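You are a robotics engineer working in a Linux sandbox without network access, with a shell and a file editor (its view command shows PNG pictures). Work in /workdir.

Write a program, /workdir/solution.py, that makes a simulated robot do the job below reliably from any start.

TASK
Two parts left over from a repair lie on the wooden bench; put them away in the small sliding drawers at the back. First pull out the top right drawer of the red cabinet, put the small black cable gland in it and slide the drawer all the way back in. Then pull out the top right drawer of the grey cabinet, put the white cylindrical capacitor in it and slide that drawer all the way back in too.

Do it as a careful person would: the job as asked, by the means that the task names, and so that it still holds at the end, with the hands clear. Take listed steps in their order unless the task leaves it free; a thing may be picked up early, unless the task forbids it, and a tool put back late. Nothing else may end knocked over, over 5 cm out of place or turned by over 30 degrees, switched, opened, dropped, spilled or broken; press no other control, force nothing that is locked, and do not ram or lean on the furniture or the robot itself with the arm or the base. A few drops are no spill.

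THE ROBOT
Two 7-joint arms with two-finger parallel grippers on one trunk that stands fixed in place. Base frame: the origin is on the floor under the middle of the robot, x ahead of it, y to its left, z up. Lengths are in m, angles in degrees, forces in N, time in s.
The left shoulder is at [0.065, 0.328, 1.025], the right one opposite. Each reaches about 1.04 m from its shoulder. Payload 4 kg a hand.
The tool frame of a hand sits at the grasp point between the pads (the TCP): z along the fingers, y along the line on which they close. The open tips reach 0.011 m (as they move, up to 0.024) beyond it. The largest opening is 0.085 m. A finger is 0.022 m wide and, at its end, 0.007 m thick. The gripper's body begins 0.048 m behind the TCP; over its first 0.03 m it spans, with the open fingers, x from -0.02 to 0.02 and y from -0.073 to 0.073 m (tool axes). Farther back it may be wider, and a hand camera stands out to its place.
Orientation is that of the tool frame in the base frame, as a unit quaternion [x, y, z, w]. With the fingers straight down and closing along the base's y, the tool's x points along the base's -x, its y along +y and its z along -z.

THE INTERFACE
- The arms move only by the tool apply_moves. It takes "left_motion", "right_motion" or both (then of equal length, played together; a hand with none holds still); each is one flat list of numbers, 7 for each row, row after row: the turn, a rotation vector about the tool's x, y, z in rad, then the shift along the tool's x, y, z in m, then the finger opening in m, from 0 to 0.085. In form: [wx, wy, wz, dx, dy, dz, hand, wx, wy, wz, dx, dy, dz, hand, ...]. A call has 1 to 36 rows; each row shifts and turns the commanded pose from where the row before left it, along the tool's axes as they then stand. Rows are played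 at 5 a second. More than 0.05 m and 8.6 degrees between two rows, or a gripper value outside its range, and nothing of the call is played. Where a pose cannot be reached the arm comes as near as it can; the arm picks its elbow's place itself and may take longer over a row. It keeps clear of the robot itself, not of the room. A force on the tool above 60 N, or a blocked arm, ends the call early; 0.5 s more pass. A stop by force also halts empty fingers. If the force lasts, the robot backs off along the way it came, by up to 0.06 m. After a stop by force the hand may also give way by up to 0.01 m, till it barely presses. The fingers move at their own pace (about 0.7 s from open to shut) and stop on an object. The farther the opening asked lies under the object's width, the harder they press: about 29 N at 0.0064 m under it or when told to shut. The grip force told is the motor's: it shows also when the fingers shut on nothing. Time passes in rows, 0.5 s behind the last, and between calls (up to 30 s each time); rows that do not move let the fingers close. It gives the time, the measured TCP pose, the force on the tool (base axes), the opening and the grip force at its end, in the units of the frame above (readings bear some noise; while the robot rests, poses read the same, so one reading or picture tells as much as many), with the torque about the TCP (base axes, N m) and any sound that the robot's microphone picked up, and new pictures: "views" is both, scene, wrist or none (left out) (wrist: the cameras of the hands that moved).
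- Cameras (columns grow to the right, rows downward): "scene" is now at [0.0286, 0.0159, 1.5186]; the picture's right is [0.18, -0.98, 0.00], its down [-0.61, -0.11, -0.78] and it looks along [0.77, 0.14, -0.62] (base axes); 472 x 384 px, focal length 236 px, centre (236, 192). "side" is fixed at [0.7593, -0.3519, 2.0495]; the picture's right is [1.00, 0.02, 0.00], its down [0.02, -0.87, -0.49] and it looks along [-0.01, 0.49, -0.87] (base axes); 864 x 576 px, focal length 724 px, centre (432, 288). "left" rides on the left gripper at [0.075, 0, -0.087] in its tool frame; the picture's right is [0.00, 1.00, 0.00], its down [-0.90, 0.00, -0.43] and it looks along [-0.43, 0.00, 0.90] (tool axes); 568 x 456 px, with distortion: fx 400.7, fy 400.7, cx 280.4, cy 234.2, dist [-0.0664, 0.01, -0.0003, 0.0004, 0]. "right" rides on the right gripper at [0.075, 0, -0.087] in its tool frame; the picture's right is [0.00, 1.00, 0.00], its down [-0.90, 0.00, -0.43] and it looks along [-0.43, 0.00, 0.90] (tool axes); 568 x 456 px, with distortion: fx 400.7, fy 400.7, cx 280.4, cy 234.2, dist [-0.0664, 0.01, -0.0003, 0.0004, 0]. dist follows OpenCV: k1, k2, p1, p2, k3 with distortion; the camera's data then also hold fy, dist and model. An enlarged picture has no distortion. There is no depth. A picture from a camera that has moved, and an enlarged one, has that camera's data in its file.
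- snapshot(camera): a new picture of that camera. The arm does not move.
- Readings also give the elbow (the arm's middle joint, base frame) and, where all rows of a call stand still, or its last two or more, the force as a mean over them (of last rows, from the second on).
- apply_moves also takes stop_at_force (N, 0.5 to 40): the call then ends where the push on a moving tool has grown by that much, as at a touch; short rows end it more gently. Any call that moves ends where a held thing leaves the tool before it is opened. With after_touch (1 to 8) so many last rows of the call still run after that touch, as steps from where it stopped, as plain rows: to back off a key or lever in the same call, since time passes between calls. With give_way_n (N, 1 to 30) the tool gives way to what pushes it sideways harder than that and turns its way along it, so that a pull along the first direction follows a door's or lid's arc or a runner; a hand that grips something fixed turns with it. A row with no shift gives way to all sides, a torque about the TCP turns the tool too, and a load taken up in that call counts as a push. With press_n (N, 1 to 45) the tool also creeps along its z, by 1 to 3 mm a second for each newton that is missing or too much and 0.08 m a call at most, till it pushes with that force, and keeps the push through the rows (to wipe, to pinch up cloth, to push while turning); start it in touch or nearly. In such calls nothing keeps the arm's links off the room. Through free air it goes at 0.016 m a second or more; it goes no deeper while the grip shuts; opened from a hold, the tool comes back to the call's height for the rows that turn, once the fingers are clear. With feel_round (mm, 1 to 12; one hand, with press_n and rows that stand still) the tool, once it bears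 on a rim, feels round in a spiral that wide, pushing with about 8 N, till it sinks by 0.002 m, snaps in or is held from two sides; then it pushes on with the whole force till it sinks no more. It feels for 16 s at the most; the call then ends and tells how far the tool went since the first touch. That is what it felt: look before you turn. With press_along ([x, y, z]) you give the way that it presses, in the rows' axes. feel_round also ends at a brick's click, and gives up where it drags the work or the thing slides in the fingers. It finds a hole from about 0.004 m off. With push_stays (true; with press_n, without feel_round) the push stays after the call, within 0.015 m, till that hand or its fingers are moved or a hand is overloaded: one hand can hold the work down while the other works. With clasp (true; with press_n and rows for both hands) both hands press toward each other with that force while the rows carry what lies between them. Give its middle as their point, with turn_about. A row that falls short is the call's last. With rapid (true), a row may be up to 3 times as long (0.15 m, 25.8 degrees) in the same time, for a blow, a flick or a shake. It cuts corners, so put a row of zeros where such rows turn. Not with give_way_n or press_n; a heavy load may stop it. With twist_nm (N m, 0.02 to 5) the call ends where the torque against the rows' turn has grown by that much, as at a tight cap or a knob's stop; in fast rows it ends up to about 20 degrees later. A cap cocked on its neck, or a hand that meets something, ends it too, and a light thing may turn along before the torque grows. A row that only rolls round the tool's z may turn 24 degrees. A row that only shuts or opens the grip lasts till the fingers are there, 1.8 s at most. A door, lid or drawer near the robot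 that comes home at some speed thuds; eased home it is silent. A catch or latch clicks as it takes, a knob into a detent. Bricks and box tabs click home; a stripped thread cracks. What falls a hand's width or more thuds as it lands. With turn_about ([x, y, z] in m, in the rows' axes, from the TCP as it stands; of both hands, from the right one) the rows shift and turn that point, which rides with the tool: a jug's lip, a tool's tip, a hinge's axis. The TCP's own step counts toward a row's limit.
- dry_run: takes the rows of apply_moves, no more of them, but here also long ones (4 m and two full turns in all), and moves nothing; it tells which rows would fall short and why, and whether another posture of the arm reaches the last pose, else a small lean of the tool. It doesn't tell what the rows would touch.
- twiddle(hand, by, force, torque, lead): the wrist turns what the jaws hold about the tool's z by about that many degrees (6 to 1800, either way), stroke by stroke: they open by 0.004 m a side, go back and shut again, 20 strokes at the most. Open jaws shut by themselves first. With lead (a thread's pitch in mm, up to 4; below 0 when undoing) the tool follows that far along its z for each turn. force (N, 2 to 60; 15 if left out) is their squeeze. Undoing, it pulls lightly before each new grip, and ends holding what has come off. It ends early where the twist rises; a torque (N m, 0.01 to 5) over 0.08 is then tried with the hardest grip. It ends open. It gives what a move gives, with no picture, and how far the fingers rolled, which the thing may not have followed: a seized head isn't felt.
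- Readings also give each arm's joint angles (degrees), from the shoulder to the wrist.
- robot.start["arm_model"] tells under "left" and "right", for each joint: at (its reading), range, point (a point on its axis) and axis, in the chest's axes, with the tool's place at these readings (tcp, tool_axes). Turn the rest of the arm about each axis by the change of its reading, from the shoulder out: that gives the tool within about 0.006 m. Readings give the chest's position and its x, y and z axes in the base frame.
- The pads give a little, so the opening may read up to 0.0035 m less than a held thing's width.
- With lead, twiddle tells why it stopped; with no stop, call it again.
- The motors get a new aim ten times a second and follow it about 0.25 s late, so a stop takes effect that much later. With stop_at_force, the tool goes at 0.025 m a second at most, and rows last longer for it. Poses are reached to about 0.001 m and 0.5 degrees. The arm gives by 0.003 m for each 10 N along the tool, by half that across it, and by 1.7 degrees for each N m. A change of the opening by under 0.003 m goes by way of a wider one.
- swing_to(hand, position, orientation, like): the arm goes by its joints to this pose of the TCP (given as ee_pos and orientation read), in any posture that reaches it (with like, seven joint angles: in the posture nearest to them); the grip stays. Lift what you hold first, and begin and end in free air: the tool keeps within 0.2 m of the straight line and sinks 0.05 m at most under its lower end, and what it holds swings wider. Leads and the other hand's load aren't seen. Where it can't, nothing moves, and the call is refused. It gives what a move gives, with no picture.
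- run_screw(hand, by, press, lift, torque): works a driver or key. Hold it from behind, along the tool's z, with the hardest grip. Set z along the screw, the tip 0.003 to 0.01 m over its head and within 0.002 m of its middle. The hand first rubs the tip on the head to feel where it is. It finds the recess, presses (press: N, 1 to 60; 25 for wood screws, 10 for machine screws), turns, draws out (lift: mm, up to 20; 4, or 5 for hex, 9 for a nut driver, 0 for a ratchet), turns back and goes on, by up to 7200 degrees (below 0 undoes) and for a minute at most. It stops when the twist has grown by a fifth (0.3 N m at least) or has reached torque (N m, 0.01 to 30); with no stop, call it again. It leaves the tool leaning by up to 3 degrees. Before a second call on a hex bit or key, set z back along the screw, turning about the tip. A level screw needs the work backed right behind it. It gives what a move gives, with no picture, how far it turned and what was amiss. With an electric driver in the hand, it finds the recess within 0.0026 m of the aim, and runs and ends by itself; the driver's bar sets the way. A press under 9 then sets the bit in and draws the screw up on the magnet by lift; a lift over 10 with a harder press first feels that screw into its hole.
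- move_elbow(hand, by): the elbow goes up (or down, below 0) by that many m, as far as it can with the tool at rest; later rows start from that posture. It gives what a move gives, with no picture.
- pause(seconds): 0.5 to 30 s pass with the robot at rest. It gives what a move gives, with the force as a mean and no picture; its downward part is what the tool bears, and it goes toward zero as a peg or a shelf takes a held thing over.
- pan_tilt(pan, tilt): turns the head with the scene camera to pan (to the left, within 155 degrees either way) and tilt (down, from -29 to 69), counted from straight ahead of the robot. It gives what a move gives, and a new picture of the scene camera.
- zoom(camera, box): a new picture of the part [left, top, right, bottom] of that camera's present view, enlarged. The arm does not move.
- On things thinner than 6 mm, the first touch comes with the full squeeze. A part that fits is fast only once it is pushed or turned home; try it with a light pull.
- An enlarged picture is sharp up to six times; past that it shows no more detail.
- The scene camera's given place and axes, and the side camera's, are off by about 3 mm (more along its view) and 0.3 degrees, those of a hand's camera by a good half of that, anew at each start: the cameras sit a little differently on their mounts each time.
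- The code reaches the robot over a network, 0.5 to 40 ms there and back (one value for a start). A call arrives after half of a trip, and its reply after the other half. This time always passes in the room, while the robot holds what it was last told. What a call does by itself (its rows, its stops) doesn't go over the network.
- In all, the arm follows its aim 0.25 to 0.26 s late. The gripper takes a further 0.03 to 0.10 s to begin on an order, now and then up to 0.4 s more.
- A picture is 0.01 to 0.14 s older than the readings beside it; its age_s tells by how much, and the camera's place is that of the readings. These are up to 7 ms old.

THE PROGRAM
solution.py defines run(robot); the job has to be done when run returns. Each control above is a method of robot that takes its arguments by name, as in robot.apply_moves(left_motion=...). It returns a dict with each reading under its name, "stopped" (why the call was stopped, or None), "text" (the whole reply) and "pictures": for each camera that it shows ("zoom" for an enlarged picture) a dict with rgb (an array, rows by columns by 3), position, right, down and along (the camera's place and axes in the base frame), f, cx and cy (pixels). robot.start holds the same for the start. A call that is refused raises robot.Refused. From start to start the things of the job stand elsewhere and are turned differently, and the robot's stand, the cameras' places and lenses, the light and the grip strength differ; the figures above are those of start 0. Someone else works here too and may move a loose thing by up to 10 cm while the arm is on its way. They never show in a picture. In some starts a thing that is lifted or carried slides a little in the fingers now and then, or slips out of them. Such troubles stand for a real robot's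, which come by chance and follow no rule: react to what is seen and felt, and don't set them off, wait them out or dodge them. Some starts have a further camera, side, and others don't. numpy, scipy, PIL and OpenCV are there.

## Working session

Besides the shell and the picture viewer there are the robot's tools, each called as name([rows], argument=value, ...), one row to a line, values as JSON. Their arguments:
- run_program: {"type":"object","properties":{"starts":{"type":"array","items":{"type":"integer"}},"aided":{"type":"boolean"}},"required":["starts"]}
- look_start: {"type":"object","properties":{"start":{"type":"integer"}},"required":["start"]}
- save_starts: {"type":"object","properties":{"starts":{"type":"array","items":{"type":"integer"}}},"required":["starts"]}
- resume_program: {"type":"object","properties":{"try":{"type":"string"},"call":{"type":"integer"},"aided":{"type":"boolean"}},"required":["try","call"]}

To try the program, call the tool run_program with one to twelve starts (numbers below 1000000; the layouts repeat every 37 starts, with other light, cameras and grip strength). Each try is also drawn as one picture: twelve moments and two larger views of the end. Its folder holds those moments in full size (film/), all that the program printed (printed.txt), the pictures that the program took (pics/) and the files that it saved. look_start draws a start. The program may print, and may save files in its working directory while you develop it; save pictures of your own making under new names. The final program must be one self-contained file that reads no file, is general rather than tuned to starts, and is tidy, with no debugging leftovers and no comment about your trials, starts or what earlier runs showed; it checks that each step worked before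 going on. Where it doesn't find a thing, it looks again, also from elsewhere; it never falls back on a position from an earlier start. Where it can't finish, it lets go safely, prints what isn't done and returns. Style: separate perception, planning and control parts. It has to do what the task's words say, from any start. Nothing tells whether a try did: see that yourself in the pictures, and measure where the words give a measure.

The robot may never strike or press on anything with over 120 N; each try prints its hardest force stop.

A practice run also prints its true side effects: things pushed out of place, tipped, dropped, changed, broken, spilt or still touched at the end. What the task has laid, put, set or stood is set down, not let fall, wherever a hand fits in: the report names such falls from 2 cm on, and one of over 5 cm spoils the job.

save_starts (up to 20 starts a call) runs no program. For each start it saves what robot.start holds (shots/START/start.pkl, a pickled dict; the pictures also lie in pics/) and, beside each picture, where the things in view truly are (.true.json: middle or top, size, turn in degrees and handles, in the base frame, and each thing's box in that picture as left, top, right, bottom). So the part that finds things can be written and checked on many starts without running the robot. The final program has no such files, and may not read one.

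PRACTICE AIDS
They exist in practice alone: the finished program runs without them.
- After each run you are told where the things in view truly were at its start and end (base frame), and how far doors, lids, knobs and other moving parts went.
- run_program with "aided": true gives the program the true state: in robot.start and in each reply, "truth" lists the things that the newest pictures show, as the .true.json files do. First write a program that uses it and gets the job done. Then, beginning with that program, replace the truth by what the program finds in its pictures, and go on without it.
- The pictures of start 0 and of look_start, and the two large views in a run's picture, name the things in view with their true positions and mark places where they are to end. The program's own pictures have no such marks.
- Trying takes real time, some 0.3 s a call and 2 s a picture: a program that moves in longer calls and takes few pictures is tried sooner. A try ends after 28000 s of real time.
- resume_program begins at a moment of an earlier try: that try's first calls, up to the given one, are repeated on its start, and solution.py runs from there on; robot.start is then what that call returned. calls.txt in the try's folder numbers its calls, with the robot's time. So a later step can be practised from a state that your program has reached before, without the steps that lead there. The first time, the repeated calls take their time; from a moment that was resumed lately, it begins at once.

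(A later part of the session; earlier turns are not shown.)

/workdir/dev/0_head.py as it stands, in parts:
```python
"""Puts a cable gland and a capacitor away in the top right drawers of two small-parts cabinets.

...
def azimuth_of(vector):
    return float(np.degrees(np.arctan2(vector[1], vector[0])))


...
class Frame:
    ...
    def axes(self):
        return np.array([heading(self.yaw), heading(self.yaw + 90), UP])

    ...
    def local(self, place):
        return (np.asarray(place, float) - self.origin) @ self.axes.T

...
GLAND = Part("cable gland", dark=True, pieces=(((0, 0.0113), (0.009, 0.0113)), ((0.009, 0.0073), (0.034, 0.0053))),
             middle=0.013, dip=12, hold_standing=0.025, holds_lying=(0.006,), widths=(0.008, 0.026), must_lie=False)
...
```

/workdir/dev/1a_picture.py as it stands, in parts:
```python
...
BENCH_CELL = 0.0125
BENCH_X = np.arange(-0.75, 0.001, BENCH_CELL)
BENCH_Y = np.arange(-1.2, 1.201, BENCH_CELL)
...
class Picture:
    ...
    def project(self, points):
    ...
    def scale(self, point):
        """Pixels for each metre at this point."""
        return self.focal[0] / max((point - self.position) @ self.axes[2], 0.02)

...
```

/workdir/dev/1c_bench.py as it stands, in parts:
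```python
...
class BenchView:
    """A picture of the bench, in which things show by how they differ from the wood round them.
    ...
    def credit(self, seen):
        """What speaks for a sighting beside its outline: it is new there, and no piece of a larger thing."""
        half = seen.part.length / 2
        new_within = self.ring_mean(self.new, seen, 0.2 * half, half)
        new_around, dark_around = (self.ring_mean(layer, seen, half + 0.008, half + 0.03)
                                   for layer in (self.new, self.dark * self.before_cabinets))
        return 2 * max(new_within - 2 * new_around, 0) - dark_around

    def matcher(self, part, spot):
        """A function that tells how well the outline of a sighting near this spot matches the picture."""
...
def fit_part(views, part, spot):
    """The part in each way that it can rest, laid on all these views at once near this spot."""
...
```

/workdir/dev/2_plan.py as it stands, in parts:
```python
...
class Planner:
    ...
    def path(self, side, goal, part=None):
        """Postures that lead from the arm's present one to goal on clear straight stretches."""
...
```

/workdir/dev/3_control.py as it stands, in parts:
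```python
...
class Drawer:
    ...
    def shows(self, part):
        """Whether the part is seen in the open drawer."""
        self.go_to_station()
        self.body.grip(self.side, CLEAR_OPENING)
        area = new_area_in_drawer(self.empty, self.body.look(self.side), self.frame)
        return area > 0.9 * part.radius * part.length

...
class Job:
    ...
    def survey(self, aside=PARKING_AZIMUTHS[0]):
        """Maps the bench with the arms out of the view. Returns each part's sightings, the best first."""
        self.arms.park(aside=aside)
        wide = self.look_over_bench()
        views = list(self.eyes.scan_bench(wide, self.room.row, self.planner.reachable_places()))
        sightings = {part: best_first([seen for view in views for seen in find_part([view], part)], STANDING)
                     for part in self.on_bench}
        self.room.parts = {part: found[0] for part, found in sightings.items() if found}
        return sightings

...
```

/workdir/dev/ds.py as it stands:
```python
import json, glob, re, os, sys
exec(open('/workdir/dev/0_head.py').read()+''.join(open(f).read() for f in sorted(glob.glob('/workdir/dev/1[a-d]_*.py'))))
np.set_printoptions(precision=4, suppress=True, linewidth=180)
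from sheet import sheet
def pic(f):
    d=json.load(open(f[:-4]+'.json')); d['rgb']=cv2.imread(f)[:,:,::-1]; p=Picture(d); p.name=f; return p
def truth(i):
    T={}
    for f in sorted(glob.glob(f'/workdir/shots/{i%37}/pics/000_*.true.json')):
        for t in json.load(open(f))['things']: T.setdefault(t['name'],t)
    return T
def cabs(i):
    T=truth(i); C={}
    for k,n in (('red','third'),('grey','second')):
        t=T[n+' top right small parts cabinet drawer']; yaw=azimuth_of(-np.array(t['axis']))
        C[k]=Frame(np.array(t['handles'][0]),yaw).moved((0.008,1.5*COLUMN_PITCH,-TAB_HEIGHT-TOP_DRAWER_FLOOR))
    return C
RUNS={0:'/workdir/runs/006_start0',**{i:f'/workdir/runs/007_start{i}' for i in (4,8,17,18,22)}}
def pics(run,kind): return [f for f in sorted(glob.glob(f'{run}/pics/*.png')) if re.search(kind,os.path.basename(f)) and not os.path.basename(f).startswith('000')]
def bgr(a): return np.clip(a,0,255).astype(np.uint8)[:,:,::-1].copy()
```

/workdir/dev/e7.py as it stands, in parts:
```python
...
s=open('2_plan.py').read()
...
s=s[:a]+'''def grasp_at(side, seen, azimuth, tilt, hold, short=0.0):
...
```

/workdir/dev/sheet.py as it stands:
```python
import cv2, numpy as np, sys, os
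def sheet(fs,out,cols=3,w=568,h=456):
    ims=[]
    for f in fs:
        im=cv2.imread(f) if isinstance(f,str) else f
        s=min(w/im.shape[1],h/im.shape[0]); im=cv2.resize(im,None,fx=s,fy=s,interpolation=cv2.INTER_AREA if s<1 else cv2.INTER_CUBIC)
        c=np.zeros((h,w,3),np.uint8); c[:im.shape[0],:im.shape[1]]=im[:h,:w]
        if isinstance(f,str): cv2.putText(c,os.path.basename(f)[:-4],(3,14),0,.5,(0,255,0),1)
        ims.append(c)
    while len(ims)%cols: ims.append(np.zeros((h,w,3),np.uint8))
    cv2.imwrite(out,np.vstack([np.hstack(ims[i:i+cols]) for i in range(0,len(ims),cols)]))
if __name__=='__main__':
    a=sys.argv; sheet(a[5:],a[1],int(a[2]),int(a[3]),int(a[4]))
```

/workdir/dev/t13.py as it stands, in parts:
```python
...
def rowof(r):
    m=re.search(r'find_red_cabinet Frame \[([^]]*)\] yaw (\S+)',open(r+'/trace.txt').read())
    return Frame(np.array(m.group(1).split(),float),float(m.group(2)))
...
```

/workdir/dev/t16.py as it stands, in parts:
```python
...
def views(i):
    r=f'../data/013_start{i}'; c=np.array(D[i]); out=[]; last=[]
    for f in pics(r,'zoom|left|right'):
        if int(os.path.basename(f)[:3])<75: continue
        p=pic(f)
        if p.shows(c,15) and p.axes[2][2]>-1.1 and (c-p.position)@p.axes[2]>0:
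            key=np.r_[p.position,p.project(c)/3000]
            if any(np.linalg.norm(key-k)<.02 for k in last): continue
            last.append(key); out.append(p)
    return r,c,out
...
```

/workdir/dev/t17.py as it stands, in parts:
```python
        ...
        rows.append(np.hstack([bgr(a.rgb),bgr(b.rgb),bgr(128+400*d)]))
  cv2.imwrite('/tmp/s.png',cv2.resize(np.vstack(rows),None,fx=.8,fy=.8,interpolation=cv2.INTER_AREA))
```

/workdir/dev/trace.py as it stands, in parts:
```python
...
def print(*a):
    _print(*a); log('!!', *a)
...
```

```bash
cd /workdir; cp -r runs/014_* data/; for i in 8 15; do echo "== $i"; grep -nE '^!!|  > (best_first|hover_over|held|new_area)|line<pick|grip<pick' runs/014_start$i/trace.txt | sed -E 's/ q \[[^]]*\]//; s/ +/ /g; s/\[ /[/g; s/([0-9]\.[0-9]{3})[0-9]/\1/g; s/cable gland/G/g; s/best_first/bf/' | cut -c1-230 | head -48; done
```

```text
== 8
25: > bf G mid [0.41 -0.251 0.859] standing match 0.60 TRUE [0.4, -0.25, 0.867] tilt 0 yaw 107.0 | G mid [1.458 0.130 0.850] lying 135 match 0.52 | G mid [0.406 -0.246 0.850] lying -47 match 0.51
26: > bf capacitor mid [0.451 -0.416 0.869] standing match 0.84 TRUE [0.441, -0.412, 0.881] tilt 0 yaw 69.0 | capacitor mid [0.461 -0.423 0.856] lying -41 match 0.83
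53: > bf G mid [0.399 -0.248 0.863] standing match 0.73 TRUE [0.4, -0.25, 0.867] tilt 0 yaw 107.0 | G mid [0.399 -0.248 0.863] standing match 0.73 | G mid [0.397 -0.248 0.855] lying 115 match 0.45
54: > hover_over Grasp right az -60 tilt 25 [0.397 -0.245 0.889]
55:46 109s grip<pick r [0.408 -0.249 0.959] F [0.0, -0.4, -0.4] gap 0.056 
56:47 110s line<pick r [0.396 -0.246 0.949] F [0.0, 0.2, 1.0] gap 0.056 
57:48 113s line<pick r [0.397 -0.246 0.889] F [0.6, 0.3, -0.2] gap 0.056 
58:49 115s grip<pick r [0.397 -0.246 0.889] F [0.1, -0.3, -0.1] gap 0.014 
59:50 117s line<pick r [0.398 -0.245 0.963] F [0.1, -0.1, -0.9] gap 0.014 
65:!! Trying again: the G slipped out of the fingers.
72: > new_area_in_drawer 0.0000
81: > bf G mid [0.41 -0.751 0.859] upside-down match 1.22 TRUE [0.411, -0.759, 0.859] tilt 101 yaw 158.0 | G mid [0.415 -0.773 0.850] lying 12 match 1.19 | G mid [0.409 -0.782 0.850] lying 40 match 0.76
82: > bf capacitor mid [0.451 -0.416 0.869] standing match 0.84 TRUE [0.441, -0.412, 0.881] tilt 0 yaw 69.0 | capacitor mid [0.461 -0.424 0.856] lying -41 match 0.83
93: > bf 
114: > bf G mid [1.458 0.130 0.850] lying 135 match 0.52 TRUE [0.411, -0.759, 0.859] tilt 101 yaw 158.0
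115: > bf capacitor mid [0.451 -0.416 0.869] standing match 0.83 TRUE [0.441, -0.412, 0.881] tilt 0 yaw 69.0 | capacitor mid [0.461 -0.423 0.856] lying -41 match 0.82 | capacitor mid [-0.086 -0.800 0.856] lying -36 match 0.64
121: > bf 
127: > bf 
128:!! Trying again: the G is nowhere in sight.
138: > bf G mid [0.092 -0.504 0.859] standing match 0.74 TRUE [0.411, -0.759, 0.859] tilt 101 yaw 158.0 | G mid [0.408 -0.783 0.850] lying 46 match 0.84 | G mid [0.095 -0.508 0.859] upside-down match 0.81
139: > bf capacitor mid [0.451 -0.416 0.869] standing match 0.84 TRUE [0.441, -0.412, 0.881] tilt 0 yaw 69.0 | capacitor mid [0.461 -0.423 0.856] lying 138 match 0.83
150: > bf 
164: > bf 
177: > bf G mid [0.409 -0.783 0.850] lying 46 match 0.58 TRUE [0.411, -0.759, 0.859] tilt 101 yaw 158.0 | G mid [1.459 0.131 0.850] lying 130 match 0.52
178: > bf capacitor mid [0.451 -0.416 0.869] standing match 0.83 TRUE [0.441, -0.412, 0.881] tilt 0 yaw 69.0 | capacitor mid [0.461 -0.423 0.856] lying 139 match 0.82
190: > bf 
197: > bf 
203: > bf 
204:!! Trying again: the G is nowhere in sight.
213: > bf G mid [0.409 -0.784 0.850] lying 44 match 0.80 TRUE [0.411, -0.759, 0.859] tilt 101 yaw 158.0 | G mid [0.410 -0.782 0.850] lying 44 match 0.75 | G mid [1.459 0.131 0.850] lying 129 match 0.52
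214: > bf capacitor mid [0.451 -0.416 0.869] standing match 0.83 TRUE [0.441, -0.412, 0.881] tilt 0 yaw 69.0 | capacitor mid [0.461 -0.423 0.856] lying 139 match 0.82
224: > bf 
236: > bf G mid [0.409 -0.783 0.850] lying 47 match 0.57 TRUE [0.411, -0.759, 0.859] tilt 101 yaw 158.0 | G mid [1.458 0.130 0.850] lying 135 match 0.52
237: > bf capacitor mid [0.451 -0.416 0.869] standing match 0.83 TRUE [0.441, -0.412, 0.881] tilt 0 yaw 69.0 | capacitor mid [0.461 -0.423 0.856] lying -41 match 0.82
249: > bf 
256: > bf 
262: > bf 
263:!! Trying again: the G is nowhere in sight.
272: > bf G mid [0.409 -0.785 0.850] lying 43 match 0.77 TRUE [0.411, -0.759, 0.859] tilt 101 yaw 158.0 | G mid [1.458 0.130 0.850] lying 135 match 0.52
273: > bf capacitor mid [0.451 -0.416 0.869] standing match 0.83 TRUE [0.441, -0.412, 0.881] tilt 0 yaw 69.0 | capacitor mid [0.461 -0.423 0.856] lying 139 match 0.82
283: > bf 
295: > bf G mid [0.410 -0.782 0.850] lying 47 match 0.74 TRUE [0.411, -0.759, 0.859] tilt 101 yaw 158.0 | G mid [1.459 0.130 0.850] lying 128 match 0.52
296: > bf capacitor mid [0.451 -0.416 0.869] standing match 0.83 TRUE [0.441, -0.412, 0.881] tilt 0 yaw 69.0 | capacitor mid [0.461 -0.423 0.856] lying -42 match 0.82
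308: > bf 
315: > bf 
321: > bf 
322:!! Trying again: the G is nowhere in sight.
331: > bf G mid [0.409 -0.784 0.850] lying 44 match 0.81 TRUE [0.411, -0.759, 0.859] tilt 101 yaw 158.0 | G mid [1.458 0.130 0.850] lying 135 match 0.52
== 15
26: > bf G mid [0.374 0.469 0.861] standing match 0.56 TRUE [0.368, 0.47, 0.867] tilt 0 yaw -123.0 | G mid [0.375 0.471 0.861] standing match 0.54 | G mid [0.376 0.462 0.853] lying 77 match 0.47
27: > bf capacitor mid [0.521 0.348 0.871] standing match 0.83 TRUE [0.516, 0.352, 0.881] tilt 0 yaw -123.0 | capacitor mid [0.521 0.348 0.871] standing match 0.71 | capacitor mid [0.532 0.354 0.859] lying 31 match 0.82
55: > bf G mid [0.368 0.469 0.869] standing match 0.79 TRUE [0.368, 0.47, 0.867] tilt 0 yaw -123.0 | G mid [0.368 0.469 0.869] standing match 0.79 | G mid [0.368 0.47 0.861] lying -138 match 0.41
56: > hover_over Grasp left az 105 tilt 35 [0.369 0.464 0.895]
57:48 118s grip<pick l [0.375 0.464 0.962] F [-0.3, -0.3, 0.4] gap 0.056 
58:49 119s line<pick l [0.369 0.464 0.955] F [0.0, 0.6, -0.6] gap 0.056 
59:50 122s line<pick l [0.370 0.464 0.894] F [-0.1, -0.4, 0.9] gap 0.056 
60:51 124s grip<pick l [0.370 0.465 0.894] F [-0.1, -0.8, 1.3] gap 0.014 
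61:52 126s line<pick l [0.369 0.465 0.970] F [-0.5, -0.5, 0.3] gap 0.014 
66:!! Trying again: the G slipped out of the fingers.
71: > new_area_in_drawer 0.0003
83: > bf G mid [0.464 0.371 0.853] lying -128 match 2.37 TRUE [0.461, 0.375, 0.859] tilt 101 yaw 136.0 | G mid [0.464 0.372 0.853] lying -129 match 2.34 | G mid [0.459 0.367 0.861] standing match 2.21
84: > bf capacitor mid [0.466 0.373 0.871] standing match 0.98 TRUE [0.516, 0.352, 0.881] tilt 0 yaw -123.0 | capacitor mid [0.521 0.348 0.871] standing match 0.83 | capacitor mid [0.468 0.375 0.871] standing match 0.82
95: > bf G mid [0.460 0.374 0.861] lying -127 match 0.77 TRUE [0.461, 0.375, 0.859] tilt 101 yaw 136.0 | G mid [0.460 0.374 0.861] lying -127 match 0.76 | G mid [0.458 0.370 0.869] standing match 0.51
100: > bf G mid [0.460 0.374 0.861] lying -127 match 0.76 TRUE [0.461, 0.375, 0.859] tilt 101 yaw 136.0 | G mid [0.460 0.374 0.861] lying -127 match 0.76 | G mid [0.459 0.374 0.869] standing match 0.66
101: > hover_over Grasp left az 53 tilt 15 [0.465 0.382 0.881]
102:86 215s grip<pick l [0.465 0.382 0.956] F [0.1, -0.2, -0.2] gap 0.056 
103:87 216s line<pick l [0.466 0.381 0.941] F [-0.1, -0.3, 0.8] gap 0.056 
104:88 219s line<pick l [0.464 0.382 0.886] F [-0.7, 0.5, 0.7] gap 0.056 TOUCH 
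105:89 220s line<pick l [0.465 0.381 0.889] F [1.0, 1.1, -0.5] gap 0.056 
106:90 222s grip<pick l [0.465 0.381 0.895] F [-1.9, 0.1, 12.2] gap 0.000 
107:91 225s grip<pick l [0.465 0.382 0.895] F [0.2, 0.1, 0.0] gap 0.056 
108:92 227s line<pick l [0.464 0.381 0.957] F [-0.4, -0.3, 1.3] gap 0.056 
109:!! Trying again: the fingers missed the G.
114: > new_area_in_drawer 0.0002
126: > bf G mid [0.462 0.369 0.853] lying -124 match 2.43 TRUE [0.46, 0.375, 0.859] tilt 101 yaw 137.0 | G mid [0.464 0.371 0.853] lying -124 match 2.35 | G mid [0.458 0.368 0.861] standing match 2.23
127: > bf capacitor mid [0.466 0.373 0.871] standing match 0.97 TRUE [0.516, 0.352, 0.881] tilt 0 yaw -122.0 | capacitor mid [0.468 0.375 0.871] standing match 0.87 | capacitor mid [0.521 0.348 0.871] standing match 0.83
139: > bf G mid [0.459 0.373 0.861] lying -125 match 0.71 TRUE [0.46, 0.375, 0.859] tilt 101 yaw 137.0 | G mid [0.459 0.373 0.861] lying -125 match 0.71 | G mid [0.458 0.366 0.869] standing match 0.52
145: > bf G mid [0.46 0.374 0.861] lying -126 match 0.76 TRUE [0.46, 0.375, 0.859] tilt 101 yaw 137.0 | G mid [0.459 0.374 0.861] lying -127 match 0.76 | G mid [0.459 0.373 0.869] standing match 0.65
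146: > hover_over Grasp left az 54 tilt 15 [0.465 0.381 0.881]
147:124 308s grip<pick l [0.464 0.380 0.956] F [-0.4, 0.4, 0.3] gap 0.056 
148:125 310s line<pick l [0.465 0.381 0.941] F [0.1, 0.0, -0.1] gap 0.056 
149:126 313s line<pick l [0.465 0.380 0.886] F [-0.5, -1.1, -0.2] gap 0.056 TOUCH 
150:127 314s line<pick l [0.465 0.381 0.889] F [-0.1, 0.2, -0.1] gap 0.056 
151:128 316s grip<pick l [0.464 0.382 0.897] F [-5.4, 1.4, 15.2] gap 0.0 
152:129 318s grip<pick l [0.464 0.382 0.897 ] F [-1.2, 0.8, 0.1] gap 0.056 
153:130 320s line<pick l [0.466 0.381 0.957 ] F [-0.1, 0.3, -0.5] gap 0.056 
154:!! Trying again: the fingers missed the G.
159: > new_area_in_drawer 0.0000
171: > bf G mid [0.464 0.372 0.853] lying -125 match 2.32 TRUE [0.46, 0.375, 0.859] tilt 101 yaw 136.0 | G mid [0.464 0.372 0.853] lying -125 match 2.32 | G mid [0.459 0.368 0.861] standing match 2.18
172: > bf capacitor mid [0.466 0.373 0.871] standing match 0.99 TRUE [0.516, 0.352, 0.881] tilt 0 yaw -122.0 | capacitor mid [0.467 0.376 0.871] standing match 0.84 | capacitor mid [0.521 0.348 0.871] standing match 0.83
183: > bf G mid [0.459 0.374 0.861] lying -126 match 0.77 TRUE [0.46, 0.375, 0.859] tilt 101 yaw 136.0 | G mid [0.459 0.374 0.861] lying -126 match 0.77 | G mid [0.458 0.370 0.869] standing match 0.52
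188: > bf G mid [0.459 0.374 0.861] lying -127 match 0.76 TRUE [0.46, 0.375, 0.859] tilt 101 yaw 136.0 | G mid [0.46 0.374 0.861] lying -127 match 0.76 | G mid [0.459 0.374 0.869] standing match 0.66
189: > hover_over Grasp left az 53 tilt 15 [0.465 0.381 0.881]
190:160 399s grip<pick l [0.465 0.382 0.956] F [-0.1, 0.1, 0.0] gap 0.056 
191:161 400s line<pick l [0.464 0.382 0.941] F [-0.7, -0.5, 0.7] gap 0.056 
192:162 403s line<pick l [0.465 0.382 0.887 ] F [-0.5, 0.1, 0.0] gap 0.056 TOUCH 
193:163 404s line<pick l [0.465 0.382 0.889] F [-0.5, -0.2, 0.9] gap 0.056 
```

```bash
cd /workdir; sed -n 83,92p runs/014_start8/trace.txt | cut -c1-150; for i in 18 19; do echo "== $i"; grep -nE '^!!|  > (best_first|hover_over|held|new_area)|line<(pick|set_down)|grip<pick|REFUSED' runs/014_start$i/trace.txt | sed -E 's/ q \[[^]]*\]//; s/ +/ /g; s/\[ /[/g; s/([0-9]\.[0-9]{3})[0-9]/\1/g; s/cable gland/G/g; s/best_first/bf/; s/capacitor/C/g' | cut -c1-170 | sed -E 's/\| [GC] mid.*//' | head -70; done
```

```text
70 178s swing<swing r [ 0.1612 -0.9115  1.2636] F [0.1, 0.3, -0.2] gap 0.0779 q [-108   17  -54   70   43   66  -40] like d2  
71 180s swing<swing r [ 0.3456 -0.8335  1.2863] F [0.3, 0.1, -0.1] gap 0.0779 q [-76  16 -50  71  59  74 -64] like d1  
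72 183s swing<swing r [ 0.494  -0.6916  1.338 ] F [-1.3, 0.8, 0.1] gap 0.0779 q [-40  14 -38  71  71  80 -87] like d3  
73 185s swing<swing r [ 0.5721 -0.4956  1.4096] F [-0.4, -0.5, -0.5] gap 0.0779 q [  -7   13  -31   73   86   88 -110] like d2  
74 188s swing<swing r [ 0.4303 -0.632   0.9543] F [-0.3, 0.5, 0.3] gap 0.0779 q [  -2   40    2  111   72   73 -149] like d2  
75 189s grip<look_from r [ 0.4305 -0.6321  0.9542] F [-0.9, 0.1, 0.2] gap 0.0849 q [  -2   40    2  111   72   73 -149]   
76 190s line<look_from r [ 0.4305 -0.6321  0.9542] F [0.1, -0.5, 0.2] gap 0.0849 q [  -2   40    2  111   72   73 -149]   
77 look<from_hand<look_from snapshot {'camera': 'right'}
78 193s line<look_from r [ 0.4232 -0.6744  0.9931] F [-0.1, 0.2, -0.6] gap 0.0849 q [ -20   25   -3  104   56   60 -116]   
79 look<from_hand<look_from snapshot {'camera': 'right'}
== 18
26: > bf G mid [0.257 0.334 0.865] standing match 0.67 TRUE [0.25, 0.33, 0.867] tilt 0 yaw -123.0 
27: > bf C mid [0.492 0.251 0.875] standing match 0.92 TRUE [0.486, 0.249, 0.881] tilt 0 yaw 179.0 
55: > bf G mid [0.251 0.328 0.869] standing match 0.78 TRUE [0.25, 0.33, 0.867] tilt 0 yaw -123.0 
56: > hover_over Grasp left az 150 tilt 45 [0.258 0.324 0.894 ]
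57:48 120s grip<pick l [0.263 0.330 0.965] F [0.2, 0.1, -0.1] gap 0.056 
58:49 121s line<pick l [0.258 0.325 0.953] F [-0.8, 1.3, 0.1] gap 0.056 
59:50 124s line<pick l [0.258 0.325 0.894] F [0.3, 0.1, -0.7] gap 0.056 
60:51 126s grip<pick l [0.258 0.325 0.894] F [-0.6, -0.2, 0.4] gap 0.014 
61:52 129s line<pick l [0.257 0.324 0.969] F [-0.5, 0.2, -0.5] gap 0.014 
66:!! Trying again: the G slipped out of the fingers.
71: > new_area_in_drawer 0.0000
83: > bf G mid [0.555 0.304 0.857] lying -96 match 1.86 TRUE [0.551, 0.302, 0.859] tilt 101 yaw 84.0 
84: > bf C mid [0.535 0.286 0.863] lying -125 match 1.28 TRUE [0.486, 0.249, 0.881] tilt 0 yaw 179.0 
94: > bf G mid [0.550 0.300 0.861] lying -95 match 0.58 TRUE [0.551, 0.302, 0.859] tilt 101 yaw 84.0 
98: > bf G mid [0.551 0.300 0.861] lying -97 match 0.66 TRUE [0.551, 0.302, 0.859] tilt 101 yaw 84.0 
99: > hover_over Grasp left az -97 tilt 55 [0.553 0.322 0.878]
100:84 214s grip<pick l [0.552 0.322 0.953] F [0.1, 0.2, 0.3] gap 0.056 
101:85 215s line<pick l [0.554 0.322 0.938] F [-0.5, 0.1, 0.4] gap 0.056 
102:86 218s line<pick l [0.552 0.321 0.878 ] F [0.1, 1.0, -0.4] gap 0.056 
103:87 219s grip<pick l [0.552 0.321 0.878] F [-0.7, -0.1, 0.0] gap 0.023 
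104:88 222s line<pick l [0.552 0.324 0.955] F [0.5, -0.6, -1.0] gap 0.023 
106:!! Trying again: the G slipped out of the fingers.
108:!! Trying again: the left arm was stopped: stopped (left hand): the held thing left the tool; the commanded pose is now the measured one.
115: > new_area_in_drawer 0.0000
126: > bf G mid [0.594 0.660 0.857] lying 53 match 1.14 TRUE [0.593, 0.669, 0.867] tilt 0 yaw -149.0 
127: > bf C mid [0.492 0.251 0.875] standing match 0.92 TRUE [0.486, 0.249, 0.881] tilt 0 yaw 179.0 
140: > bf G mid [0.593 0.669 0.869] standing match 0.57 TRUE [0.593, 0.669, 0.867] tilt 0 yaw -149.0 
151:!! Trying again: no hand can get at the G.
163: > bf G mid [0.605 0.678 0.865] standing match 0.99 TRUE [0.593, 0.669, 0.867] tilt 0 yaw -149.0 
164: > bf C mid [0.492 0.251 0.875] standing match 0.92 TRUE [0.486, 0.249, 0.881] tilt 0 yaw 179.0 
174: > bf G mid [0.593 0.669 0.869] standing match 0.62 TRUE [0.593, 0.669, 0.867] tilt 0 yaw -149.0 
175:!! Trying again: no hand can get at the G.
188: > bf G mid [0.594 0.660 0.857] lying 53 match 1.14 TRUE [0.593, 0.669, 0.867] tilt 0 yaw -149.0 
189: > bf C mid [0.492 0.251 0.875] standing match 0.92 TRUE [0.486, 0.249, 0.881] tilt 0 yaw 179.0 
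200: > bf G mid [0.593 0.669 0.869] standing match 0.59 TRUE [0.593, 0.669, 0.867] tilt 0 yaw -149.0 
201:!! Trying again: no hand can get at the G.
214: > bf G mid [0.594 0.661 0.857] lying 51 match 1.13 TRUE [0.593, 0.669, 0.867] tilt 0 yaw -149.0 
215: > bf C mid [0.492 0.251 0.875] standing match 0.92 TRUE [0.486, 0.249, 0.881] tilt 0 yaw 179.0 
226: > bf G mid [0.594 0.670 0.869] standing match 0.58 TRUE [0.593, 0.669, 0.867] tilt 0 yaw -149.0 
239: > bf G mid [0.595 0.661 0.857] lying 55 match 1.14 TRUE [0.593, 0.669, 0.867] tilt 0 yaw -149.0 
240: > bf C mid [0.492 0.251 0.875] standing match 0.92 TRUE [0.486, 0.249, 0.881] tilt 0 yaw 179.0 
268: > bf C mid [0.486 0.247 0.877] standing match 0.96 TRUE [0.486, 0.249, 0.881] tilt 0 yaw 179.0 
269: > hover_over Grasp left az -90 tilt 5 [0.486 0.248 0.908]
270:231 632s grip<pick l [0.491 0.251 0.981] F [0.6, 0.4, -0.4] gap 0.064 
271:232 633s line<pick l [0.485 0.248 0.967] F [0.0, 0.6, 0.3] gap 0.064 
272:233 636s line<pick l [0.486 0.247 0.907] F [0.1, 0.4, 0.8] gap 0.064 
273:234 638s grip<pick l [0.486 0.247 0.908 ] F [0.3, 0.6, 1.2] gap 0.028 
274:235 641s line<pick l [0.486 0.248 0.983] F [-0.4, -0.4, -1.2] gap 0.028 
277:!! Trying again: the C slipped out of the fingers.
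283: > new_area_in_drawer 0.0000
294: > bf G mid [0.597 0.661 0.857] lying 59 match 1.13 TRUE [0.593, 0.669, 0.867] tilt 0 yaw -149.0 
295: > bf C mid [0.676 0.488 0.863] lying -27 match 0.95 TRUE [0.672, 0.485, 0.865] tilt 90 yaw -117.0 
305: > bf C mid [0.668 0.486 0.865] lying -28 match 0.91 TRUE [0.672, 0.485, 0.865] tilt 90 yaw -117.0 
312: > bf C mid [0.667 0.486 0.865] lying 152 match 0.82 TRUE [0.672, 0.485, 0.865] tilt 90 yaw -117.0 
313: > hover_over Grasp left az -28 tilt 45 [0.649 0.495 0.881]
314:268 736s grip<pick l [0.650 0.495 0.956] F [0.9, 0.3, 0.1] gap 0.063 
315:269 737s line<pick l [0.649 0.495 0.941] F [1.0, -0.5, -0.3] gap 0.063 
316:270 740s line<pick l [0.649 0.495 0.882] F [-0.2, -0.1, -0.1] gap 0.063 
317:271 741s grip<pick l [0.649 0.495 0.882] F [0.5, 0.2, 0.2] gap 0.029 
318:272 744s line<pick l [0.649 0.495 0.957] F [-0.2, -0.7, -1.7] gap 0.029 
328: > held: true [3.668 -0.323 31.671] tilt 106 planned [3.192 -0. 26.030] tilt 100
334: > new_area_in_drawer 0.0013
347:!! Not done: putting the G away in the red cabinet: no hand can get at the G.
== 19
27: > bf G mid [0.417 0.452 0.864 ] standing match 0.55 TRUE [0.412, 0.448, 0.867] tilt 0 yaw -95.0 
28: > bf C mid [0.481 0.258 0.874 ] standing match 0.92 TRUE [0.477, 0.255, 0.881] tilt 0 yaw 77.0 
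57: > bf G mid [0.410 0.447 0.866] standing match 0.78 TRUE [0.412, 0.448, 0.867] tilt 0 yaw -95.0 
58: > hover_over Grasp left az 105 tilt 45 [0.412 0.44 0.891 ]
59:50 121s grip<pick l [0.419 0.444 0.963] F [0.0, -0.4, 1.1] gap 0.055 
60:51 122s line<pick l [0.413 0.440 0.950] F [-0.6, 0.0, 0.1] gap 0.055 
61:52 125s line<pick l [0.412 0.440 0.891 ] F [-0.9, -1.1, -0.4] gap 0.055 
62:53 128s grip<pick l [0.412 0.440 0.891 ] F [0.5, 0.0, 0.2] gap 0.0 
63:54 130s grip<pick l [0.412 0.440 0.891 ] F [-0.2, -0.4, 0.6] gap 0.056 
64:55 132s line<pick l [0.413 0.440 0.967] F [-0.9, -0.3, -0.6] gap 0.056 
65:!! Trying again: the fingers missed the G.
70: > new_area_in_drawer 0.0000
83: > bf G mid [0.357 0.418 0.855] lying 53 match 1.94 TRUE [0.356, 0.419, 0.867] tilt 0 yaw -82.0 
84: > bf C mid [0.354 0.414 0.861] lying 46 match 1.12 TRUE [0.477, 0.255, 0.881] tilt 0 yaw 77.0 
95: > bf G mid [0.355 0.418 0.866] standing match 0.70 TRUE [0.356, 0.419, 0.867] tilt 0 yaw -82.0 
100: > bf G mid [0.355 0.418 0.866] standing match 0.79 TRUE [0.356, 0.419, 0.867] tilt 0 yaw -82.0 
101: > hover_over Grasp left az -150 tilt 35 [0.360 0.421 0.892]
102:86 214s grip<pick l [0.359 0.421 0.967] F [0.0, 0.2, -0.3] gap 0.056 
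103:87 215s line<pick l [0.359 0.421 0.952] F [-0.5, 0.9, 0.0] gap 0.056 
104:88 218s line<pick l [0.359 0.421 0.893] F [0.6, -0.9, 0.0] gap 0.056 
105:89 221s grip<pick l [0.359 0.420 0.893] F [-0.3, 0.3, -0.1] gap 0.014 
106:90 223s line<pick l [0.360 0.422 0.969] F [0.6, -0.5, 0.1] gap 0.014 
113:!! Trying again: the G slipped out of the fingers.
118: > new_area_in_drawer 0.0000
131: > bf G mid [0.623 0.360 0.855] lying 62 match 1.70 TRUE [0.623, 0.358, 0.859] tilt 101 yaw 164.0 
132: > bf C mid [0.613 0.356 0.861] lying -158 match 1.10 TRUE [0.477, 0.255, 0.881] tilt 0 yaw 77.0 
143: > bf G mid [0.623 0.359 0.858] lying 80 match 0.69 TRUE [0.623, 0.358, 0.859] tilt 101 yaw 164.0 
147: > bf G mid [0.623 0.360 0.858] lying 80 match 0.69 TRUE [0.623, 0.358, 0.859] tilt 101 yaw 164.0 
148: > hover_over Grasp left az 345 tilt 35 [0.617 0.358 0.876]
149:126 318s grip<pick l [0.575 0.367 0.938] F [0.2, 0.2, 0.4] gap 0.078 
150:127 319s line<pick l [0.584 0.367 0.926] F [-0.1, 0.5, -0.5] gap 0.078 
151:128 322s line<pick l [0.617 0.358 0.876] F [0.2, 0.2, 0.7] gap 0.078 
152:129 324s grip<pick l [0.618 0.358 0.876] F [0.1, -0.2, -0.5] gap 0.035 
153:130 326s line<pick l [0.577 0.370 0.938] F [-0.2, -0.2, 0.5] gap 0.035 
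156:133 333s line<set_down l [0.445 0.373 0.889 ] F [0.1, 0.1, -0.6] gap 0.035 
157:134 336s line<set_down l [0.445 0.373 0.876] F [0.7, -0.1, 0.2] gap 0.035 TOUCH 
159: > held: true [-6.611 -0.243 17.207] tilt 100 planned [-6.762 -3.897 17.99 ] tilt 102
162:138 342s line<set_down l [0.446 0.373 0.950] F [0.0, 0.7, 0.3] gap 0.078 
167: > bf G mid [0.449 0.370 0.858] lying 34 match 0.71 TRUE [0.449, 0.37, 0.859] tilt 101 yaw 118.0 
168: > hover_over Grasp left az 214 tilt 25 [0.443 0.365 0.878]
169:143 352s grip<pick l [0.445 0.366 0.953] F [-0.3, 0.2, 0.5] gap 0.056 
170:144 353s line<pick l [0.442 0.364 0.938] F [-0.3, 0.2, 0.1] gap 0.056 
171:145 356s line<pick l [0.442 0.365 0.879] F [0.3, 0.9, 0.2] gap 0.056 
172:146 358s grip<pick l [0.442 0.365 0.879] F [0.5, 0.1, -0.4] gap 0.023 
173:147 360s line<pick l [0.441 0.366 0.954] F [0.4, -0.4, -0.1] gap 0.023 
176:150 ['swing', 'swing', 'travel', 'go', 'put_in'] REFUSED swing_to was refused: it found no way there; nothing moved {'hand': 'left', 'position': [0.852256964396819, 0
185: > held: true [-15.253 0.684 15.005] tilt 115 planned [-15.718 0. 15.034] tilt 117
191: > new_area_in_drawer 0.0017
212: > bf C mid [0.481 0.258 0.874 ] standing match 0.92 TRUE [0.477, 0.255, 0.881] tilt 0 yaw 77.0 
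238: > bf C mid [0.476 0.255 0.877] standing match 0.93 TRUE [0.477, 0.255, 0.881] tilt 0 yaw 77.0 
239: > hover_over Grasp left az 60 tilt 5 [0.476 0.254 0.908]
240:208 486s grip<pick l [0.480 0.257 0.979] F [-0.2, -0.7, -0.7] gap 0.064 
241:209 487s line<pick l [0.477 0.254 0.969] F [-0.5, -0.3, 0.2] gap 0.064 
242:210 490s line<pick l [0.476 0.254 0.91 ] F [0.3, 0.0, 0.4] gap 0.064 
243:211 492s grip<pick l [0.476 0.254 0.910] F [0.1, 0.6, 0.0] gap 0.029 
244:212 494s line<pick l [0.474 0.253 0.982] F [-0.7, 1.3, -0.3] gap 0.029 
248:!! Trying again: the C slipped out of the fingers.
253: > new_area_in_drawer 0.0000
265: > bf C mid [0.397 0.670 0.874 ] standing match 0.91 TRUE [0.418, 0.689, 0.865] tilt 90 yaw 37.0 
275: > bf C mid [0.419 0.685 0.865] lying 127 match 0.92 TRUE [0.418, 0.689, 0.865] tilt 90 yaw 37.0 
286:!! Trying again: no hand can get at the C.
298: > bf C mid [0.422 0.688 0.861] lying 128 match 0.91 TRUE [0.418, 0.689, 0.865] tilt 90 yaw 37.0 
308: > bf C mid [0.419 0.686 0.865] lying 127 match 0.89 TRUE [0.418, 0.689, 0.865] tilt 90 yaw 37.0 
309:!! Trying again: no hand can get at the C.
321: > bf C mid [0.397 0.670 0.874 ] standing match 0.92 TRUE [0.418, 0.689, 0.865] tilt 90 yaw 37.0 
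331: > bf C mid [0.419 0.685 0.865] lying 127 match 0.90 TRUE [0.418, 0.689, 0.865] tilt 90 yaw 37.0 
332:!! Trying again: no hand can get at the C.
345: > bf C mid [0.423 0.688 0.861] lying -52 match 0.91 TRUE [0.418, 0.689, 0.865] tilt 90 yaw 37.0 
356: > bf C mid [0.419 0.685 0.865] lying 127 match 0.89 TRUE [0.418, 0.689, 0.865] tilt 90 yaw 37.0 
357:!! Trying again: no hand can get at the C.
```

```bash
cd /workdir/dev; cat > t20.py <<'E'
# crops round a place in the hand pictures of a run: run x y z from to
from ds import *
r=sys.argv[1]; c=np.array(sys.argv[2:5],float); lo,hi=map(int,sys.argv[5:7]); L=[]
for f in pics(r,sys.argv[7] if len(sys.argv)>7 else 'left|right'):
    if lo<=int(os.path.basename(f)[:3])<=hi:
        p=pic(f)
        if p.shows(c,5) and (c-p.position)@p.axes[2]>0:
            im=bgr(p.rgb); cv2.circle(im,tuple(p.project(c).astype(int)),int(.03*p.scale(c)),(0,255,0),1); cv2.putText(im,os.path.basename(f),(5,20),0,.7,(0,255,0),2); L.append(cv2.resize(im,(426,342),interpolation=cv2.INTER_AREA))
L=L[:8]; L+=[np.zeros_like(L[0])]*(-len(L)%4)
cv2.imwrite('/tmp/s.png',np.vstack([np.hstack(L[k:k+4]) for k in range(0,len(L),4)]))
E
python3 t20.py ../data/014_start8 0.411 -0.759 0.859 70 175
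```

```text
(no output)
```

View /tmp/s.png

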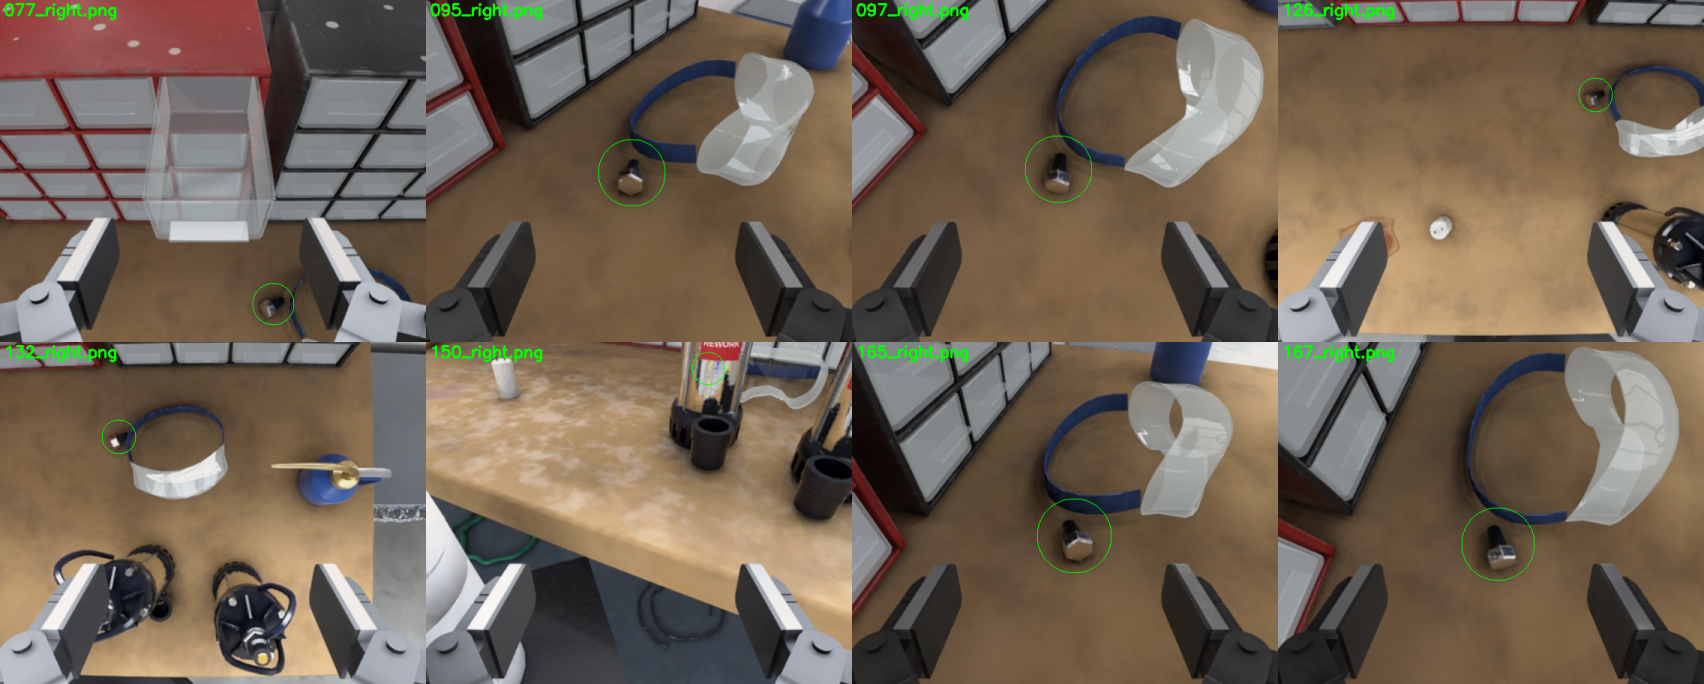

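```bash
cd /workdir/dev; sed -n 104,110p ../runs/014_start18/trace.txt | cut -c1-250; python3 t20.py ../data/014_start18 0.593 0.669 0.867 125 175; cp /tmp/s.png /tmp/a.png; python3 t20.py ../data/014_start19 0.418 0.689 0.865 240 300; cat > t21.py <<'E'
from t13 import *
def mapof(r,k,c):
    m=cv2.imread(f'{r}/map{k}.png'); row=rowof(r); l=row.local(c); m=cv2.resize(m,None,fx=4,fy=4,interpolation=cv2.INTER_NEAREST)
    for j in range(3): cv2.circle(m,(int(4*(len(BENCH_Y)-.5-(l[1]-BENCH_Y[0])/BENCH_CELL)),int(4*(j*len(BENCH_X)+len(BENCH_X)-.5-(l[0]-BENCH_X[0])/BENCH_CELL))),7,(0,255,0),1)
    print(l); return m
a=np.hstack([mapof('../data/014_start18',5,(0.593,0.669,0.867)),mapof('../data/014_start19',9,(0.418,0.689,0.865))])
b=np.vstack([cv2.imread(f)[:342] for f in ('/tmp/a.png','/tmp/s.png')]); a=np.pad(a,((0,0),(0,b.shape[1]-a.shape[1]),(0,0)))
cv2.imwrite('/tmp/s.png',np.vstack([b,a]))
E
ls ../data/014_start18/map* ../data/014_start19/map* | tr '\n' ' '; python3 t21.py
```

```text
88 222s line<pick l [0.5529 0.324  0.9551] F [0.5, -0.6, -1.0] gap 0.0234 q [-26  48  -1  75 -44  92 135]   
89 226s swing<swing l [0.5409 0.3898 1.1659] F [0.9, 0.2, 0.7] gap 0.0 q [-22  20  -9  62 -12  93 104] like d0  ['heard: thud']
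!! Trying again: the cable gland slipped out of the fingers.
90 227s swing<swing l [0.5409 0.3898 1.1657] F [0.6, -0.5, 0.3] gap 0.0 q [-22  20  -9  62 -12  93 104] like d39 STOP stopped (left hand): the held thing left the tool; the commanded pose is now the measured one 
!! Trying again: the left arm was stopped: stopped (left hand): the held thing left the tool; the commanded pose is now the measured one.
91 230s swing<swing l [0.7154 0.2438 1.2554] F [0.2, 0.1, -0.3] gap 0.0 q [-14  20 -10  67 -36  54 100] like d3  
92 232s swing<swing l [0.8031 0.2242 1.3666] F [0.5, 0.5, -0.4] gap 0.0 q [ -1  19  -4  73 -63  16  96] like d2  
../data/014_start18/map1.png ../data/014_start18/map10.png ../data/014_start18/map11.png ../data/014_start18/map2.png ../data/014_start18/map3.png ../data/014_start18/map4.png ../data/014_start18/map5.png ../data/014_start18/map6.png ../data/014_start18/map7.png ../data/014_start18/map8.png ../data/014_start18/map9.png ../data/014_start19/map1.png ../data/014_start19/map10.png ../data/014_start19/map11.png ../data/014_start19/map12.png ../data/014_start19/map13.png ../data/014_start19/map2.png ../data/014_start19/map3.png ../data/014_start19/map4.png ../data/014_start19/map5.png ../data/014_start19/map6.png ../data/014_start19/map7.png ../data/014_start19/map8.png ../data/014_start19/map9.png [-0.0327  0.1153  0.0181]
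[-0.138   0.2983  0.018 ]
```

View /tmp/s.png

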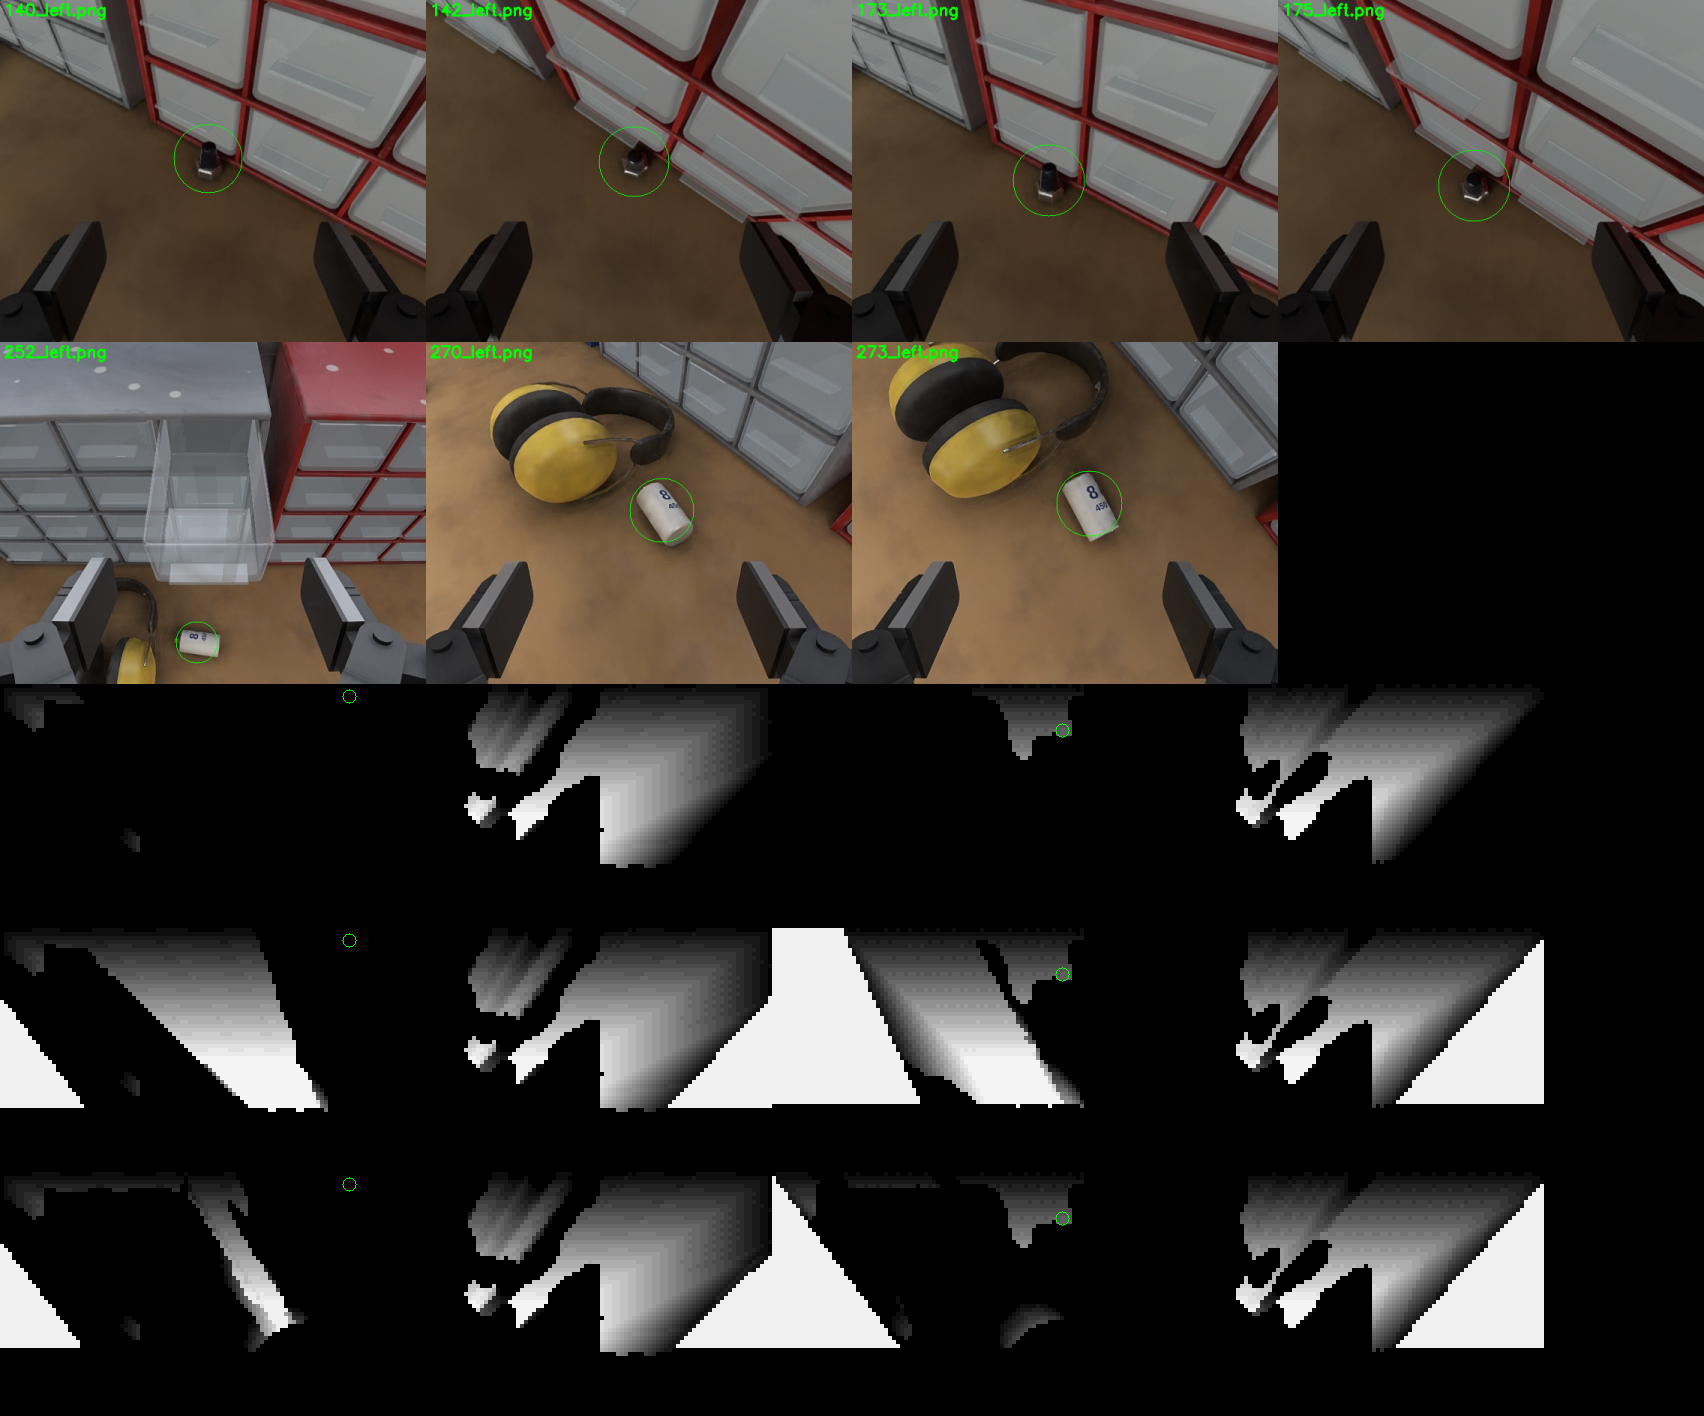

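```bash
cd /workdir/dev; cat > t22.py <<'E'
from t13 import *
r='../data/014_start8'; c=np.array([0.411,-0.759,0.859]); front=cabs(8)['red']
for pair in (('095','097'),('165','167'),('126',),('132',)):
    V=[BenchView(pic(f'{r}/pics/{k}_right.png'),front) for k in pair]
    for s in fit_part(V,GLAND,np.r_[c[:2],.85]): print(pair,s.stance,round(s.match,2),[round(v.credit(s),2) for v in V],[round(v.matcher(GLAND,np.r_[c[:2],.85])(s),2) for v in V],s.centre-c,round(azimuth_of(s.axis)))
L=[]
for k in ('095','097','165','167','126'):
    v=BenchView(pic(f'{r}/pics/{k}_right.png'),front); h=int(.045*v.picture.scale(c))
    L.append(np.vstack([cv2.resize(cv2.getRectSubPix(im,(2*h,2*h),tuple(v.picture.project(c))),(240,240)) for im in (bgr(v.picture.rgb),bgr(255*np.dstack([v.other,v.black,v.pale])))]))
cv2.imwrite('/tmp/s.png',np.hstack(L))
E
python3 t22.py
```

```text
('095', '097') 1 0.17 [-0.12, -0.07] [np.float32(0.3), np.float32(0.21)] [-0.0108 -0.0143  0.004 ] 0
('095', '097') 0 0.24 [-0.12, -0.07] [np.float32(0.34), np.float32(0.32)] [-0.0132 -0.0182  0.0007] 47
('095', '097') -1 0.1 [-0.11, -0.06] [np.float32(0.23), np.float32(0.14)] [-0.0072 -0.0089  0.012 ] -180
('165', '167') 1 0.16 [-0.14, -0.07] [np.float32(0.22), np.float32(0.3)] [-0.0007 -0.004   0.004 ] 0
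('165', '167') 0 0.21 [-0.13, -0.06] [np.float32(0.31), np.float32(0.3)] [-0.014  -0.0184  0.0007] 42
('165', '167') -1 0.09 [-0.12, -0.06] [np.float32(0.24), np.float32(0.11)] [-0.0059 -0.0112  0.012 ] -180
('126',) 1 0.27 [-0.08] [np.float32(0.35)] [-0.0022  0.0025  0.004 ] 0
('126',) 0 0.32 [-0.06] [np.float32(0.38)] [-0.0119 -0.0109  0.0007] 44
('126',) -1 0.12 [-0.08] [np.float32(0.2)] [-0.0024  0.0093  0.012 ] -180
('132',) 1 0.36 [-0.05] [np.float32(0.41)] [-0.0121 -0.0041  0.004 ] 0
('132',) 0 0.45 [-0.05] [np.float32(0.5)] [-0.0047 -0.0005  0.0007] -114
('132',) -1 0.18 [-0.04] [np.float32(0.23)] [-0.0173 -0.0021  0.012 ] -180
```

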